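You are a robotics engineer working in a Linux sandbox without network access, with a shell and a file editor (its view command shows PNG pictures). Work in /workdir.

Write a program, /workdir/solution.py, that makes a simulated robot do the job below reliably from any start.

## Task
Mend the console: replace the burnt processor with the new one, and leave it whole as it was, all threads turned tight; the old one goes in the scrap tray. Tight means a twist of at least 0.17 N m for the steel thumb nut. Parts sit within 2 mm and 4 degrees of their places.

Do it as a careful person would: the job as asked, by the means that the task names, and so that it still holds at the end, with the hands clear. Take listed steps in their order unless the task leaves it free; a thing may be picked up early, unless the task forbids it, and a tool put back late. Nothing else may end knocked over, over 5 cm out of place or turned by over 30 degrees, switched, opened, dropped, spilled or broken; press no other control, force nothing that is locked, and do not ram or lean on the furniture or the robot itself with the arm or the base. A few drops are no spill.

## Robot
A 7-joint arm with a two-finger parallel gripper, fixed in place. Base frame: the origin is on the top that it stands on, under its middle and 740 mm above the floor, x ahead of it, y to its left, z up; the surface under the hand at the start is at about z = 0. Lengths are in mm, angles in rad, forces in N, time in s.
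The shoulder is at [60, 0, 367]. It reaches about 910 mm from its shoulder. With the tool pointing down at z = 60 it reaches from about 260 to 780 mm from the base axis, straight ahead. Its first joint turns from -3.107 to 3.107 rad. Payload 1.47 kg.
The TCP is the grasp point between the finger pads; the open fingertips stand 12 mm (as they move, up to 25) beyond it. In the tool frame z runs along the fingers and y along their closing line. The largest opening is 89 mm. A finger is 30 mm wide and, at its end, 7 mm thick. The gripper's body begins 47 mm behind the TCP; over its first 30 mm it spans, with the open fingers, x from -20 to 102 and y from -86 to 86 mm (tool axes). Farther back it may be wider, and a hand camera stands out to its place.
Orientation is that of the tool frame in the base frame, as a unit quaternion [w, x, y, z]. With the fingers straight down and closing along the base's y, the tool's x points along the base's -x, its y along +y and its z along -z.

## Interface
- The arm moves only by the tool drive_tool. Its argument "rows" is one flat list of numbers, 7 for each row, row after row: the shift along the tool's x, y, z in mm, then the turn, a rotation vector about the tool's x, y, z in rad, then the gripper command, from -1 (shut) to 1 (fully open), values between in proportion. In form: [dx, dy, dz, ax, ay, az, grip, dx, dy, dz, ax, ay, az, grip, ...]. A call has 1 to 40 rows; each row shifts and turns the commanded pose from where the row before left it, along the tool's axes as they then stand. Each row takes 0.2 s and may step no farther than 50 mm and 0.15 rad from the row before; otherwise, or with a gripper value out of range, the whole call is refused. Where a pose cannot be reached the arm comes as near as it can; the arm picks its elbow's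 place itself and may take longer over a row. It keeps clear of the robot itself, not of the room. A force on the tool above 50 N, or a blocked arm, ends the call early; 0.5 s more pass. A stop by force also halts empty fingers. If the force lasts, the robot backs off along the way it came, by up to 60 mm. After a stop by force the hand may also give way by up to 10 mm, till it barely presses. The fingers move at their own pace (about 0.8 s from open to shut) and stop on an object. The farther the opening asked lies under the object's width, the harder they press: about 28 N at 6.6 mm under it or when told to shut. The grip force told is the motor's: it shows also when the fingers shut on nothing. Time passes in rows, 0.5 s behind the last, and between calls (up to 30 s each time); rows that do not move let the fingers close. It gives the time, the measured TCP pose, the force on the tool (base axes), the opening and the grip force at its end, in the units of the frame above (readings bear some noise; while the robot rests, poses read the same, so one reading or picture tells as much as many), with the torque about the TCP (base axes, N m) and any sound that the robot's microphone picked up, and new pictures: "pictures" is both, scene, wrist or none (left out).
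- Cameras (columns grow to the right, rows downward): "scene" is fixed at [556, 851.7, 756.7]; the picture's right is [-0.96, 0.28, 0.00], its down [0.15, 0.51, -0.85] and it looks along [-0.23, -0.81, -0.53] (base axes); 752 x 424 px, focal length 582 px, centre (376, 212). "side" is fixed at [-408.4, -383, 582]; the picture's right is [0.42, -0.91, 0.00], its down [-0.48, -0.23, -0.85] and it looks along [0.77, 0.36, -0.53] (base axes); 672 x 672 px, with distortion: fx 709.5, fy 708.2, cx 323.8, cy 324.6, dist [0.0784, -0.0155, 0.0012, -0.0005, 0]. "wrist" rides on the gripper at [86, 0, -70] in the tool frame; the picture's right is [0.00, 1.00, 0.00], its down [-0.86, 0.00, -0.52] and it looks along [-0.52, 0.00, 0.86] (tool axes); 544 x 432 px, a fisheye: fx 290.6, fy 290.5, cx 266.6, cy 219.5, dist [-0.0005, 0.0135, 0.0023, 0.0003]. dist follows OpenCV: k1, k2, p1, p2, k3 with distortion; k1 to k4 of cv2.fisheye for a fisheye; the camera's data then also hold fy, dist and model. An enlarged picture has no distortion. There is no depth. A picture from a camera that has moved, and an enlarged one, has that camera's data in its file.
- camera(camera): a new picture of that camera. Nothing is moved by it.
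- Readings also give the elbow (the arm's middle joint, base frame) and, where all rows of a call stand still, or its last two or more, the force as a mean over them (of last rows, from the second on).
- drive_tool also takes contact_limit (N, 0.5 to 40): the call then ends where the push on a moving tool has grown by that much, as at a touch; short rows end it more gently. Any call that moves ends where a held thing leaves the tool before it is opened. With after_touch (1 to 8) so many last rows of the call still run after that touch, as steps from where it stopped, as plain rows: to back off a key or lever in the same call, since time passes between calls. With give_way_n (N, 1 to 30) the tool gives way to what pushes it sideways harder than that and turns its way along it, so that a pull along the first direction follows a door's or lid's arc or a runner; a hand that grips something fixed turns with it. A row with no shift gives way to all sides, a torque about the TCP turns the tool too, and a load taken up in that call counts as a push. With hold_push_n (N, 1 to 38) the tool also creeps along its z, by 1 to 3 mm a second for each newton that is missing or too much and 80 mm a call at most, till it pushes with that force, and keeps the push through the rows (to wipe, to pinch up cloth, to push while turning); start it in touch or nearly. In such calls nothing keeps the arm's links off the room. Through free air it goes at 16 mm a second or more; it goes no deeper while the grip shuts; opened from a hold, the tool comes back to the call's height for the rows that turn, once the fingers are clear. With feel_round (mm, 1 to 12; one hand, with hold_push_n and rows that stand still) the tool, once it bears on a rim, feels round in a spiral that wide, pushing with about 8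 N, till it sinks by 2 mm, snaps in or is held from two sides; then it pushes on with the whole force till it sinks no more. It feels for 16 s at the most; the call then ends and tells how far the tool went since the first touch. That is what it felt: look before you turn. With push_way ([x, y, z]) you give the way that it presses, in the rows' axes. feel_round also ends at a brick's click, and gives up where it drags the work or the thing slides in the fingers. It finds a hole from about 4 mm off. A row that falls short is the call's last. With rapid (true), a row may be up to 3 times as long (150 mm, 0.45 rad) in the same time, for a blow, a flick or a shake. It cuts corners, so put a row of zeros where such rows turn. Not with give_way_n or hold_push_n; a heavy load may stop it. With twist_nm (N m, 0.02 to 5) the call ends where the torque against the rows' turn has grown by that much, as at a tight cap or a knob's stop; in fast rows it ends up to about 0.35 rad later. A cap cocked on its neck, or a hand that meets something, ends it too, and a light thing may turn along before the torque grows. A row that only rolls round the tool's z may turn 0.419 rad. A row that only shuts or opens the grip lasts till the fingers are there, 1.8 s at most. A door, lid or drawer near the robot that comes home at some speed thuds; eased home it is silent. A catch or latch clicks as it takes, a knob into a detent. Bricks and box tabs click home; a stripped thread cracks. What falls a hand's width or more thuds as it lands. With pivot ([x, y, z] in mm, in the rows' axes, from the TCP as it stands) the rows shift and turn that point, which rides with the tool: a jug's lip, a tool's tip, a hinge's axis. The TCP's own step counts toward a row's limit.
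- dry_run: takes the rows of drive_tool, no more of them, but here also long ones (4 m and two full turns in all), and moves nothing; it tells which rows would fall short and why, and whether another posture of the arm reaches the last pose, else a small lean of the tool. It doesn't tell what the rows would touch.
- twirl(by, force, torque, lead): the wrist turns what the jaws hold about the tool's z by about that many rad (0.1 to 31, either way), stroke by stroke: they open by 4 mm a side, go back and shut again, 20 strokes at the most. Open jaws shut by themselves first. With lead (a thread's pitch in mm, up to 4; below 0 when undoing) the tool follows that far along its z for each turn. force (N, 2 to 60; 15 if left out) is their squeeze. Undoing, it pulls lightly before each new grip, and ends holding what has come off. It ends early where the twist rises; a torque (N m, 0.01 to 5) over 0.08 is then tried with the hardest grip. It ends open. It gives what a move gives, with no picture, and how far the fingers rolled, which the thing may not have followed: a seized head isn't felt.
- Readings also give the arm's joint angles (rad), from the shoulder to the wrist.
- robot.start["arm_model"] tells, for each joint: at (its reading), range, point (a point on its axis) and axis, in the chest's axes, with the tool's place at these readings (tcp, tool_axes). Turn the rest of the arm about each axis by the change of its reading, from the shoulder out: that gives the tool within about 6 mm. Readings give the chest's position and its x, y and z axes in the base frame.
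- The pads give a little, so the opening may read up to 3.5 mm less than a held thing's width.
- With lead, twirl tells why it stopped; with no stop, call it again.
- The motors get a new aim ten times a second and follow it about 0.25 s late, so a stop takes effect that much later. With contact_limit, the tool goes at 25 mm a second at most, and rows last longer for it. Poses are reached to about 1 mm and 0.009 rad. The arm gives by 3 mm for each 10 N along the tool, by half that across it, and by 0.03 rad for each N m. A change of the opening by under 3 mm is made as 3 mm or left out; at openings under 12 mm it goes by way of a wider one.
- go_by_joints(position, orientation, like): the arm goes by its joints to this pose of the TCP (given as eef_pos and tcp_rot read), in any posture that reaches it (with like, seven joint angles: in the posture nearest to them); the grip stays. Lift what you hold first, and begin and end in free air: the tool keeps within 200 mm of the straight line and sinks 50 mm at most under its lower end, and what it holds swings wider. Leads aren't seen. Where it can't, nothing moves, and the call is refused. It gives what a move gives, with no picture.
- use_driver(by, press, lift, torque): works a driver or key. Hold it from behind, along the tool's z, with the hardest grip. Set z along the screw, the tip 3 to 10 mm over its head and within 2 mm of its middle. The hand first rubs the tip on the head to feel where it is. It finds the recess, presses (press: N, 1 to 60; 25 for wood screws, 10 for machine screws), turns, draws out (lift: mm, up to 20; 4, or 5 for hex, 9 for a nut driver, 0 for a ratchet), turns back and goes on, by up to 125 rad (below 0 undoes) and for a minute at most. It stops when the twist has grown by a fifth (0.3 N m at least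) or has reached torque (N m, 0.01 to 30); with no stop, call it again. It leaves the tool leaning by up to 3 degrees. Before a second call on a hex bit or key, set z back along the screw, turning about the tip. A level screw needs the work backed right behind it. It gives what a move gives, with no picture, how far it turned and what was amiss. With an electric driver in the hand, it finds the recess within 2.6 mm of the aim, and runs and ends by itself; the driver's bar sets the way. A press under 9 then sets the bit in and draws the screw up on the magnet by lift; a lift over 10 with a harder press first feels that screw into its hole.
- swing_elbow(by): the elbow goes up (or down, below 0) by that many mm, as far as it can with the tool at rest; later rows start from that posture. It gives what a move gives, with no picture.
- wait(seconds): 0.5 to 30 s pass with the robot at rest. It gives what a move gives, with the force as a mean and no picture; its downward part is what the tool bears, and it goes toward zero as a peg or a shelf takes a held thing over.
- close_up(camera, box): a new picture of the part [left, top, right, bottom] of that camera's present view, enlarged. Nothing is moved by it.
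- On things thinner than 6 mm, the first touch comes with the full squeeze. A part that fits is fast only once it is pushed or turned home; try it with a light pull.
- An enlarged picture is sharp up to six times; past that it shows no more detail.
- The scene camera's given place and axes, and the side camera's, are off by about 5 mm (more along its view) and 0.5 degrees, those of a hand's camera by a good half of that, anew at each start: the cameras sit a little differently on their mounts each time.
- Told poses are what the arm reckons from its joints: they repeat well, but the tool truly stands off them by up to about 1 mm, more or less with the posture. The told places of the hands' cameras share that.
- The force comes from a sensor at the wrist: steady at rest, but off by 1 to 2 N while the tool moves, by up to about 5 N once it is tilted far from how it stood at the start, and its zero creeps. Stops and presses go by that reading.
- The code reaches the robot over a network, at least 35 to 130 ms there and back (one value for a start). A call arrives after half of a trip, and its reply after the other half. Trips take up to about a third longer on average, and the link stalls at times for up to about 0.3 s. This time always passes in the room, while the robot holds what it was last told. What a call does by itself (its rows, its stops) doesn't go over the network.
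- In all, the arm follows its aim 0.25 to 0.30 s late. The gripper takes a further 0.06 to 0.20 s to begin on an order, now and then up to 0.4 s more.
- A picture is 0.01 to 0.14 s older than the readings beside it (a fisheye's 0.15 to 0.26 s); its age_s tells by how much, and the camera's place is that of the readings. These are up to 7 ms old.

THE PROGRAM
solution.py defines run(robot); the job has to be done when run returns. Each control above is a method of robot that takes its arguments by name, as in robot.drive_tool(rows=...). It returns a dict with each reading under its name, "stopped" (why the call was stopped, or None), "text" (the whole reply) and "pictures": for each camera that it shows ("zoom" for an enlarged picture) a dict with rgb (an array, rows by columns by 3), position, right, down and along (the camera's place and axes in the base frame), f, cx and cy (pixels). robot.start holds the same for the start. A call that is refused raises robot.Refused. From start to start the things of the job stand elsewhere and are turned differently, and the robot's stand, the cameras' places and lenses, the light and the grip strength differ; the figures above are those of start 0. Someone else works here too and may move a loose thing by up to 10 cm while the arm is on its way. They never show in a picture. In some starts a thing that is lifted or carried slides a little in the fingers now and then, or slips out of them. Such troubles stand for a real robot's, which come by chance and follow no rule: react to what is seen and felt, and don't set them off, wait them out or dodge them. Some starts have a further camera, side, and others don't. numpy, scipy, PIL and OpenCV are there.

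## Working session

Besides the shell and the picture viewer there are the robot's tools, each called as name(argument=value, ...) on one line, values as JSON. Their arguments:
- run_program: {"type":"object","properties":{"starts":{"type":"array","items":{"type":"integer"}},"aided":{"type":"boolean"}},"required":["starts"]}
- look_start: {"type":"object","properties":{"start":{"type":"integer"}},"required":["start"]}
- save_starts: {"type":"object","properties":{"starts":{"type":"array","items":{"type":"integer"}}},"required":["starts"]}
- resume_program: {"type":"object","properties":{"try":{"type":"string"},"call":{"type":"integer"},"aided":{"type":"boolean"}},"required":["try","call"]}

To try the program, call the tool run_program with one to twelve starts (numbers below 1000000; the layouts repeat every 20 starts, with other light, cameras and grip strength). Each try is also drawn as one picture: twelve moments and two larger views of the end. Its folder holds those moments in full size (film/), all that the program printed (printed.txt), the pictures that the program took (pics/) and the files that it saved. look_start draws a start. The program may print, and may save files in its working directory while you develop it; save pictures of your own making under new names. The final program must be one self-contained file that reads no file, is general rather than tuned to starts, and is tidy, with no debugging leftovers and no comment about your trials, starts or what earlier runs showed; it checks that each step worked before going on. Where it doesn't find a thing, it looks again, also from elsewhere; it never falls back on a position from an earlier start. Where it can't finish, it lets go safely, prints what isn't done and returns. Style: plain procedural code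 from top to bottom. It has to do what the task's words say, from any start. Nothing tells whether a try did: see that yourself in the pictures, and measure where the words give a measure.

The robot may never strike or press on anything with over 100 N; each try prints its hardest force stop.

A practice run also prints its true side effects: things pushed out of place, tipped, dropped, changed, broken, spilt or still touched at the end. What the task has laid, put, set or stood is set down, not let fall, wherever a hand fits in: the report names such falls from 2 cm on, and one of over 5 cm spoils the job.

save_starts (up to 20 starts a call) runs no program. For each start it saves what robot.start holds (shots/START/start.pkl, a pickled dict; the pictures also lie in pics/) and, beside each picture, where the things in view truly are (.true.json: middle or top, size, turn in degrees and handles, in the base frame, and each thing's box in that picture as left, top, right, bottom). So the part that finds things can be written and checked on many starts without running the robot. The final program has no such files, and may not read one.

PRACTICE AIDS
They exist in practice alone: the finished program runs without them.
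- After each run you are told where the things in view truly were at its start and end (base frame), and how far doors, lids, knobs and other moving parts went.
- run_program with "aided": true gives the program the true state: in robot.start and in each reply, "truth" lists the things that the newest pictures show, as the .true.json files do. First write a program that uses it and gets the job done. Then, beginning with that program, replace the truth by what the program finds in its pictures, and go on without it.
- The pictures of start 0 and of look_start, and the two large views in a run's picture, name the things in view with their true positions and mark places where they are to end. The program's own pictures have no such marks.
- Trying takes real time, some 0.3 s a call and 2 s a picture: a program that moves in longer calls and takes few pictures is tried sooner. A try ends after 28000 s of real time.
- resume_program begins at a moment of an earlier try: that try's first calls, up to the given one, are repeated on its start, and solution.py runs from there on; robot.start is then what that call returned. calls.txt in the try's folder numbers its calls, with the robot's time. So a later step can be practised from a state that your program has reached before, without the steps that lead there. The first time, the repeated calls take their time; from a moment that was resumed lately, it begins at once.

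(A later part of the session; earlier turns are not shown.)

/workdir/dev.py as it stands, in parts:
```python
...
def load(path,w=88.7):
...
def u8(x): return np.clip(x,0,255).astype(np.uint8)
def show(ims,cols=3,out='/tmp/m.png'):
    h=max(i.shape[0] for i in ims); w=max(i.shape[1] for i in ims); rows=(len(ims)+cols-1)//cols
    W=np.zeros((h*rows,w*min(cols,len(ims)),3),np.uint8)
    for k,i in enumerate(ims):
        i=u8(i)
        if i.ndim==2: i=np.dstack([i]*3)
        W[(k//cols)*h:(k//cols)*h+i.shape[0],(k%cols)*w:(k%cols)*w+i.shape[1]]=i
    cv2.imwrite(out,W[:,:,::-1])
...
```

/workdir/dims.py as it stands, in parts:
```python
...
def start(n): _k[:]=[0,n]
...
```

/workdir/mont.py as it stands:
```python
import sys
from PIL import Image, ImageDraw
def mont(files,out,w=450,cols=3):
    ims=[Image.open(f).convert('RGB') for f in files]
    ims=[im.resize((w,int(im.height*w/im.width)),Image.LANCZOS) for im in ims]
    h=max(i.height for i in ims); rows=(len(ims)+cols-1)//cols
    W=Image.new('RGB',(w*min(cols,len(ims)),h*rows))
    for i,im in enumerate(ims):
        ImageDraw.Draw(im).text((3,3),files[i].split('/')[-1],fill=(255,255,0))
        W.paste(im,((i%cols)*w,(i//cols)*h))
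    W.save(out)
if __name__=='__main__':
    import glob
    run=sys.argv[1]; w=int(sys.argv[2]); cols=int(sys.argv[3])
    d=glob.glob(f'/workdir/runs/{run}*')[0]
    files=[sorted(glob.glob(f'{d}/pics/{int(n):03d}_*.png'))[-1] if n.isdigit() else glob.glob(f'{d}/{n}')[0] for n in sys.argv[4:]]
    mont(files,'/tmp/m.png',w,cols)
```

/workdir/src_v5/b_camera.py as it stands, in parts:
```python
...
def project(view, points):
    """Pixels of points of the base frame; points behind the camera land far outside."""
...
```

View /tmp/m1.png

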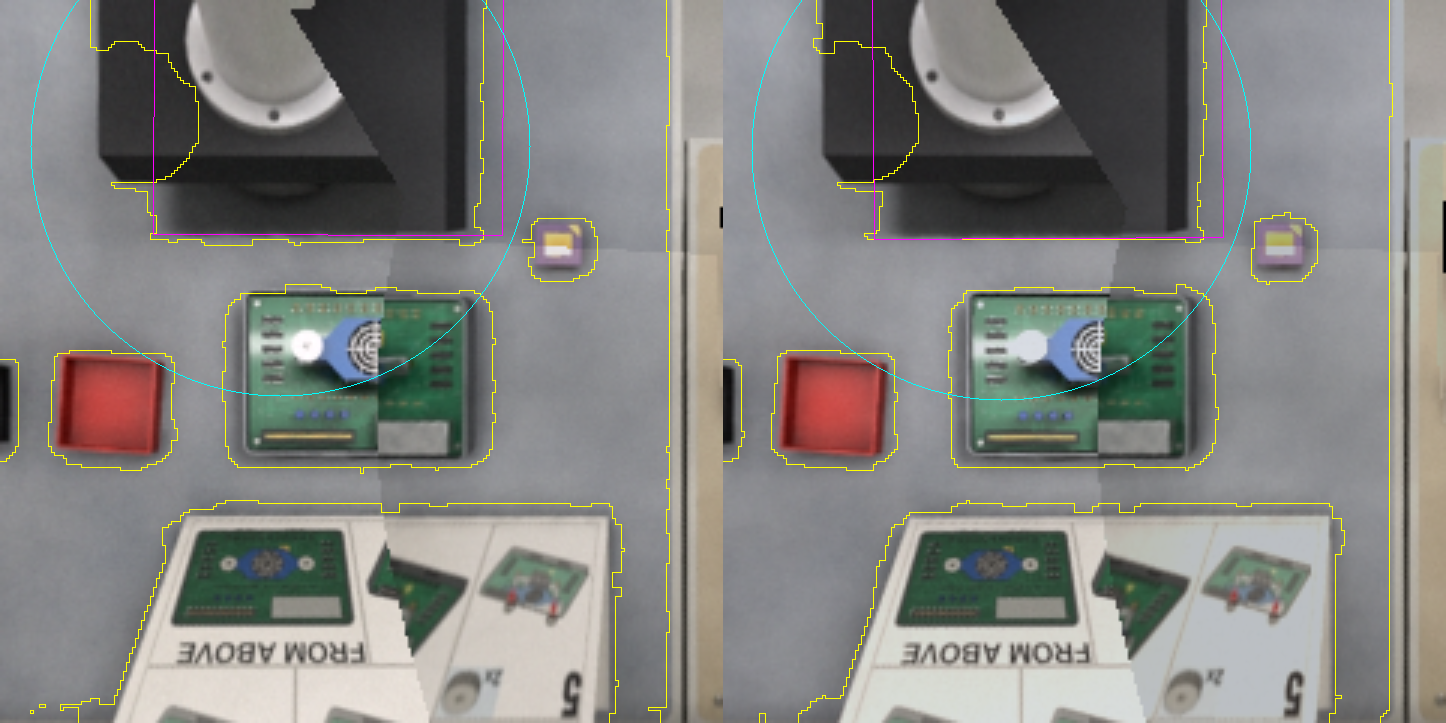

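View /tmp/m.png

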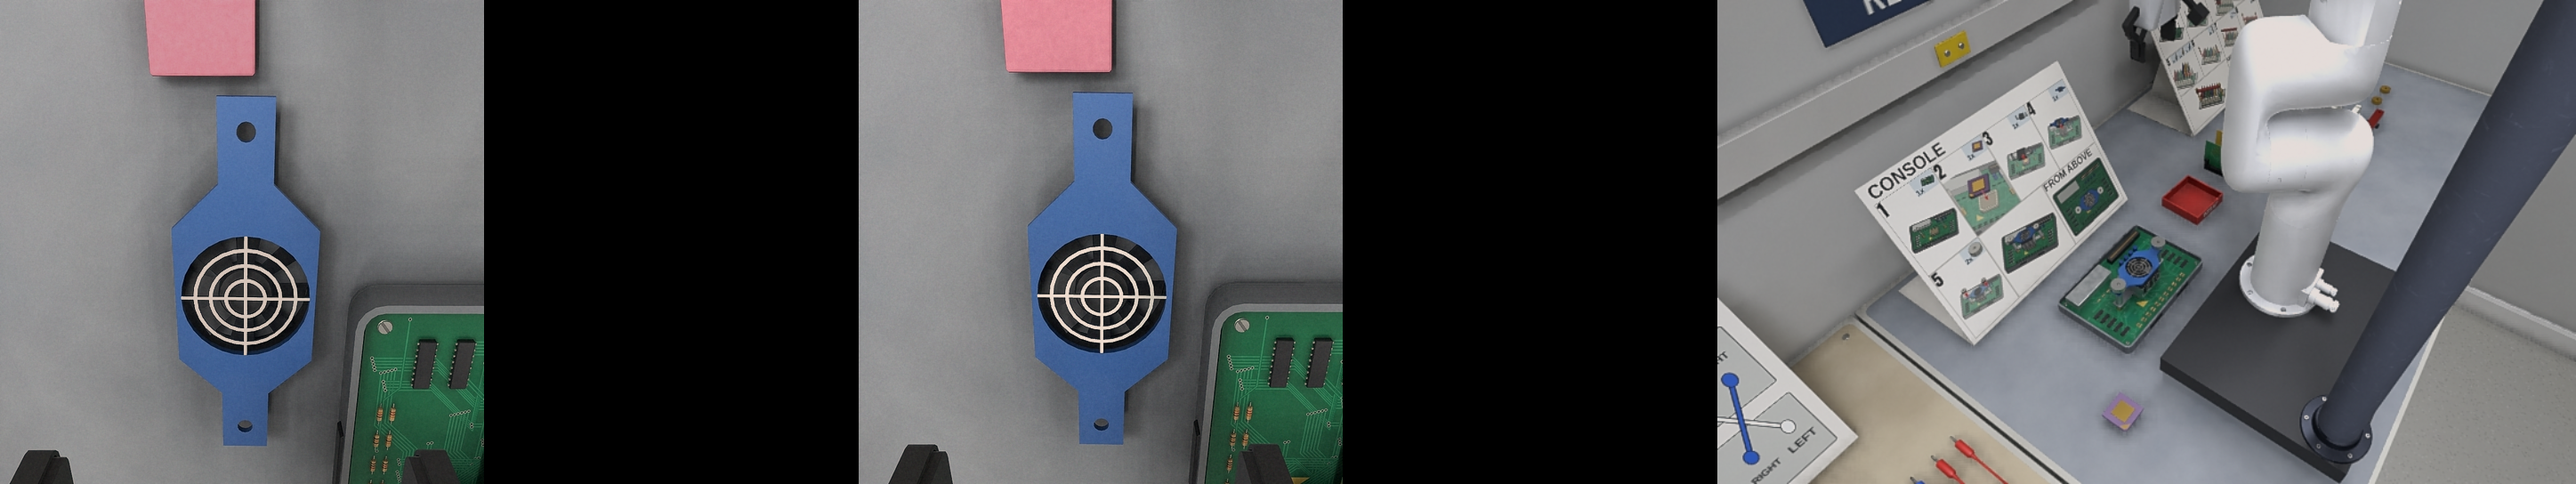

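```bash
cd /workdir
for d in runs/02[034]_*; do echo "$(basename $d | cut -c5-): $(grep -o 'j3 [-0-9.]*' $d/log.txt | awk '{printf "%s ",$2}')"; done | awk '{m=0; for(i=2;i<=NF;i++){a=$i<0?-$i:$i; if(a>m)m=a}; if(m>0.9)print}'; ls runs/024_start160/film; head -3 runs/024_start160/calls.txt; python3 - <<'E'
import pickle,numpy as np
for s in (160,151):
    S=pickle.load(open(f'/workdir/runs/024_start{s}/end.pkl','rb')); print(S['joints'],S['tool'][:3,3])
S=pickle.load(open('/workdir/shots/0/start.pkl','rb')); print(S['arm_model'])
E
python3 - <<'E'
import sys; sys.path.insert(0,'/workdir')
from mont import mont
import glob
f=sorted(glob.glob('/workdir/runs/024_start160/film/*'))
mont(f[-4:],'/tmp/m.png',600,2)
E
```

```text
start76: -0.0 0.2 0.1 -0.1 0.0 0.1 0.1 0.2 0.3 -0.0 1.0 1.3 1.3 1.0 1.4 1.4 1.3 1.4 
start77: 0.1 0.2 0.1 -0.1 0.1 0.2 -0.2 1.0 1.0 1.0 1.1 1.2 1.4 1.2 1.4 1.4 1.4 1.4 
start80: 0.1 -0.0 -0.2 -0.4 -0.3 -0.1 -0.1 -0.1 0.2 0.4 -2.6 -2.0 -2.3 -2.7 -1.3 -1.0 -0.9 -2.3 
start83: 0.0 0.1 -0.0 -0.2 -0.1 -0.0 -0.0 0.0 -0.3 -0.3 0.3 0.4 0.4 0.3 0.4 -0.6 -0.5 -1.1 
start88: -0.6 -0.4 -0.6 -0.7 -0.8 -0.1 -3.1 0.2 -0.6 -0.7 -0.4 -1.3 -1.3 -2.4 -1.3 -1.3 -1.1 -1.4 
start140: 0.2 -0.0 -0.1 -0.4 -0.1 -0.0 -0.0 0.0 -0.1 -0.3 0.4 -1.1 -2.1 -2.4 -1.3 -0.8 -0.7 -2.4 
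start145: 0.1 -0.0 -0.3 -0.4 -0.3 -0.1 -0.0 -0.0 -0.3 -0.2 0.0 -0.1 -0.1 -0.1 -0.4 -0.8 -0.7 -1.5 
start148: -0.6 -0.4 -0.6 -0.6 -0.6 0.1 -0.8 -0.4 -1.0 -0.6 -2.7 -1.4 -1.1 -2.5 -1.1 -0.8 -0.7 -0.9 
start157: -0.0 0.1 0.0 -0.1 0.1 0.1 -0.2 1.1 1.0 0.9 1.1 1.2 1.4 1.2 1.4 1.4 1.4 1.4 1.4 1.4 
start160: 0.1 -0.0 -0.2 -0.4 -0.1 -0.0 -0.0 0.0 -0.1 1.0 1.0 
00_0s.png
01_38s.png
02_107s.png
03_136s.png
04_172s.png
05_213s.png
06_298s.png
07_370s.png
08_460s.png
09_565s.png
10_777s.png
11_869s.png
1 14.4 s drive_tool
2 18.7 s go_by_joints
3 19.8 s wait
[-2.466, 0.974, 2.632, 2.937, -0.454, 1.15, 0.305] [278.286665    40.07155046 248.5       ]
[-0.557, -0.604, 0.714, 2.697, 0.464, 0.981, 2.147] [362.50797209  49.81512857 250.3       ]
{'at': [-0.80547, -0.17506, 0.24679, 2.15164, 0.04695, 1.16012, 2.56075], 'range': [[-3.05433, 3.05433], [-2.02458, 2.05949], [-3.05433, 3.05433], [-0.05236, 3.15905], [-3.05433, 3.05433], [-1.65806, 3.10669], [-3.05433, 3.05433]], 'point': [[60.0, 0.0, 0.0], [60.0, 0.0, 0.0], [24.7, 36.8, 288.6], [68.6, 9.5, 297.4], [359.0, -176.8, 231.7], [359.0, -176.8, 231.7], [422.5, -218.5, 134.7]], 'axis': [[0.0, 0.0, 1.0], [0.7212, 0.6927, 0.0], [-0.1206, 0.1256, 0.9847], [0.5327, 0.8452, -0.0425], [0.7665, -0.5032, -0.3992], [0.549, 0.8358, 0.0004], [0.0003, 0.0003, -1.0]], 'slides': [False, False, False, False, False, False, False], 'tcp': [422.5, -218.4, -15.1], 'tool_axes': [[-1.0, 0.0003, -0.0003], [0.0003, 1.0, 0.0003], [0.0003, 0.0003, -1.0]]}
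```

View /tmp/m.png

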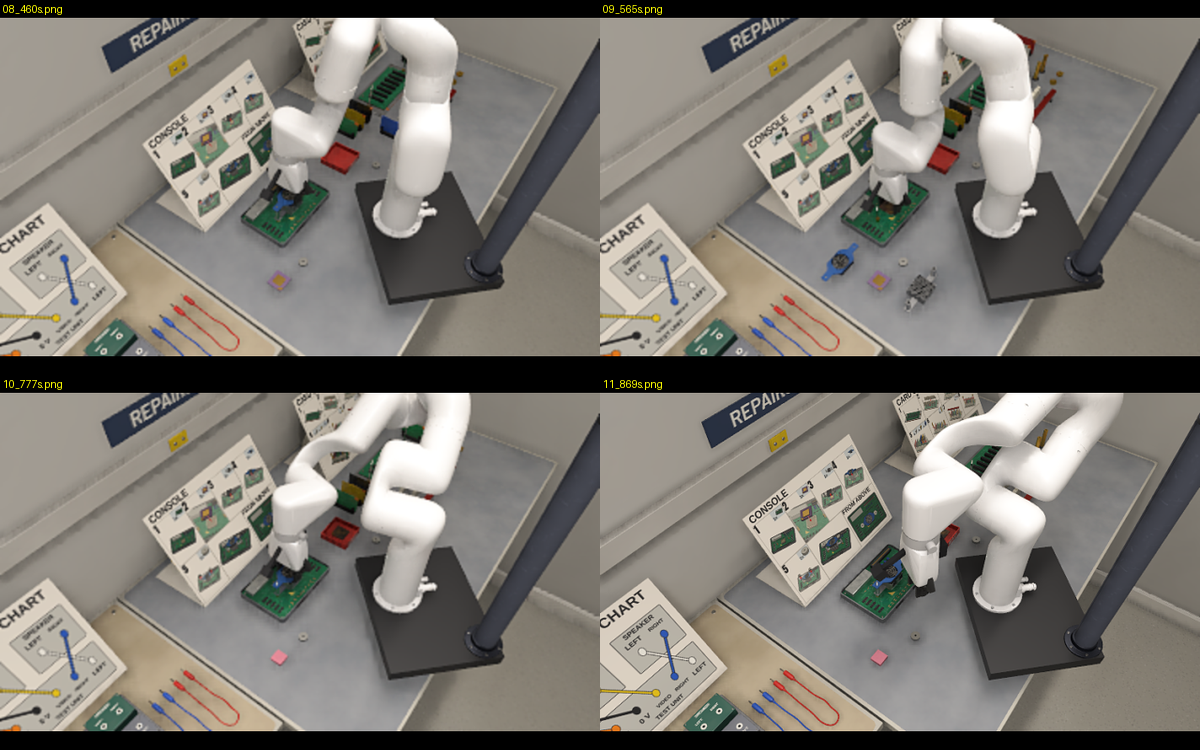

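```bash
cd /workdir && ls -d runs/017*; for d in $(ls -d runs/017* | head -3); do echo $d; grep ROLL $d/log.txt | sed 's/.*ROLL //; s/F\[.*stop/stop/' | awk '{printf "%s|", $0} END {print ""}' | sed 's/ {}//g; s/ stop False//g; s/T\[[^,]*, [^,]*, /T/g; s/\]//g; s/ h [-0-9.]*//g' | cut -c1-900; done
```

```text
runs/017_start32
runs/017_start40
runs/017_start43
runs/017_start45
runs/017_start48
runs/017_start6
runs/017_start32
0.0 j7 1.14 T0.05|-0.06 j7 1.09 T-0.05|-0.06 j7 1.04 T-0.01|-0.06 j7 0.99 T-0.02|-0.06 j7 0.93 T0.0|-0.06 j7 0.88 T-0.01|-2.4 j7 -1.21 T0.01|0.0 j7 -1.37 T-0.01|2.8 {'twist_nm': 0.25} j7 1.06 T0.02|0.0 j7 1.06 T0.01|0.0 j7 -1.06 T0.0|2.8 {'twist_nm': 0.25} j7 1.35 T0.12|0.0 j7 1.35 T0.07|0.0 j7 -1.04 T-0.03|2.8 {'twist_nm': 0.25} j7 -0.70 T-0.11 stop True|0.0 j7 -0.70 T0.02|0.0 j7 -1.30 T-0.01|0.1 j7 -1.22 T0.1|0.1 j7 -1.15 T0.22|0.1 j7 -1.06 T0.19|0.1 j7 -0.97 T0.29|0.1 j7 -0.89 T0.32|0.1 j7 -0.80 T0.27|0.1 j7 -0.71 T0.36|0.1 j7 -0.62 T0.31|0.1 j7 -0.54 T0.17|0.1 j7 -0.45 T0.19|0.1 j7 -0.36 T0.05|0.1 j7 -0.28 T0.18|0.1 j7 -0.20 T0.24|0.1 j7 -0.11 T0.27|
runs/017_start40
0.0 j7 1.41 T-0.02|-0.06 j7 1.35 T-0.07|-0.06 j7 1.29 T-0.09|-0.06 j7 1.24 T-0.06|-0.06 j7 1.18 T-0.04|-0.06 j7 1.12 T-0.07|-2.4 j7 -1.27 T-0.02|0.0 j7 -1.40 T0.0|2.8 {'twist_nm': 0.25} j7 1.38 T0.04|0.0 j7 1.38 T0.03|0.0 j7 -1.39 T-0.01|2.8 {'twist_nm': 0.25} j7 1.41 T0.18|0.0 j7 1.42 T0.13|0.0 j7 -1.40 T0.03|2.8 {'twist_nm': 0.25} j7 -0.99 T-0.14 stop True|0.0 j7 -0.99 T-0.06|0.0 j7 -1.40 T0.01|0.1 j7 -1.30 T0.21|0.1 j7 -1.21 T0.26|0.1 j7 -1.11 T0.23|0.1 j7 -1.01 T0.15|0.1 j7 -0.90 T0.09|0.1 j7 -0.81 T0.18|0.1 j7 -0.71 T0.3|0.1 j7 -0.61 T0.29|0.1 j7 -0.52 T0.36|0.1 j7 -0.41 T0.31|0.1 j7 -0.30 T0.28|0.1 j7 -0.21 T0.23|0.1 j7 -0.10 T0.16|0.1 j7 -0.00 T0.05|
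runs/017_start43
0.0 j7 1.37 T-0.04|-0.06 j7 1.31 T-0.07|-0.06 j7 1.26 T-0.07|-0.06 j7 1.20 T-0.06|-0.06 j7 1.15 T-0.06|-0.06 j7 1.08 T0.06|-2.4 j7 -1.30 T-0.01|0.0 j7 -1.39 T0.03|2.8 {'twist_nm': 0.25} j7 1.40 T0.0|0.0 j7 1.40 T0.02|0.0 j7 -1.41 T0.02|2.8 {'twist_nm': 0.25} j7 1.39 T0.19|0.0 j7 1.40 T0.07|0.0 j7 -1.39 T-0.02|2.8 {'twist_nm': 0.25} j7 -0.87 T-0.18 stop True|0.0 j7 -0.88 T-0.11|0.0 j7 -1.39 T0.04|0.1 j7 -1.30 T0.23|0.1 j7 -1.20 T0.24|0.1 j7 -1.11 T0.27|0.1 j7 -1.01 T0.31|0.1 j7 -0.91 T0.29|0.1 j7 -0.81 T0.36|0.1 j7 -0.72 T0.21|0.1 j7 -0.63 T0.2|0.1 j7 -0.52 T0.14|0.1 j7 -0.39 T0.13|0.1 j7 -0.31 T0.26|0.1 j7 -0.23 T0.31|0.1 j7 -0.12 T0.22|0.1 j7 -0.02 T0.16|
```

```bash
cd /workdir && cat > v2.py <<'E'
exec(open('dev.py').read())
ims=[]
for s in (0,1,2,6,13,18):
    v=load(f'/workdir/shots/{s}/pics/000_scene.png')
    im=cv2.resize(u8(v['rgb']),None,fx=1,fy=1)
    for z,c in((100,(255,0,255)),(70,(0,255,255))):
        p=project(v,[[-135,-127,z],[148,-127,z],[148,222,z],[-135,222,z]])
        cv2.polylines(im,[p.astype(np.int32)],True,c,1)
    c=project(v,[[0,50,100]])[0].astype(int); x=np.clip(c[0]-190,0,752-380); y=np.clip(c[1]-150,0,424-300)
    ims.append(im[y:y+300,x:x+380])
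show(ims,3)
E
python3 v2.py; grep -n '"width"\]\|\["hold"\]' src/*.py | cut -c1-150
```

```text
src/e_arm.py:40:    STATE["width"], STATE["joints"], STATE["load"] = reply["grip_width"], reply["joint angles"], -reply["ft_force"][2]
src/f_look.py:22:    return dict(make_view(picture, True), tool=STATE["tool"], hand=[(hand_boxes(STATE["width"]), STATE["tool"])])
src/g_handle.py:79:    tip = tip_length(shape["width"])
src/g_handle.py:86:            over = shape["hold"] - 3.2 * on_pedestal + 12 * slope + 15 * np.sin(lean) - tip * (1 - np.cos(lean))
src/g_handle.py:93:        options.append((cost + 10 * crowded(tool, shape["width"] + GAP, name) + 20 * (not in_reach(tool)), tool))
src/g_handle.py:104:        STATE["opening"] = shape["width"] + (GAP if blocked < 2 else GAP / 2)
src/g_handle.py:115:                    growth = tip_length(shape["width"]) - tip_length(STATE["opening"])
src/g_handle.py:125:    if name is not None and abs(STATE["width"] - THINGS[name]["width"]) > 5:
src/g_handle.py:180:    let_go(robot, THINGS[name]["width"])
src/g_handle.py:215:        if all(in_reach(T) and not crowded(T, THINGS[name]["width"] + 2, name) for T in way[1:]):
src/g_handle.py:235:            let_go(robot, THINGS[name]["width"])
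src/g_handle.py:280:                if abs(roll_of(tool)) < 2.4 and not crowded(tool, shape["width"] + 2 * GAP, name):
src/g_handle.py:335:                    let_go(robot, shape["width"])
src/g_handle.py:338:            let_go(robot, shape["width"])
src/h_job.py:10:    gripped = abs(STATE["width"] - NUT["width"]) < 4
src/h_job.py:12:    set_fingers(robot, NUT["width"] + 9)
src/h_job.py:165:        let_go(robot, STATE["width"])
```

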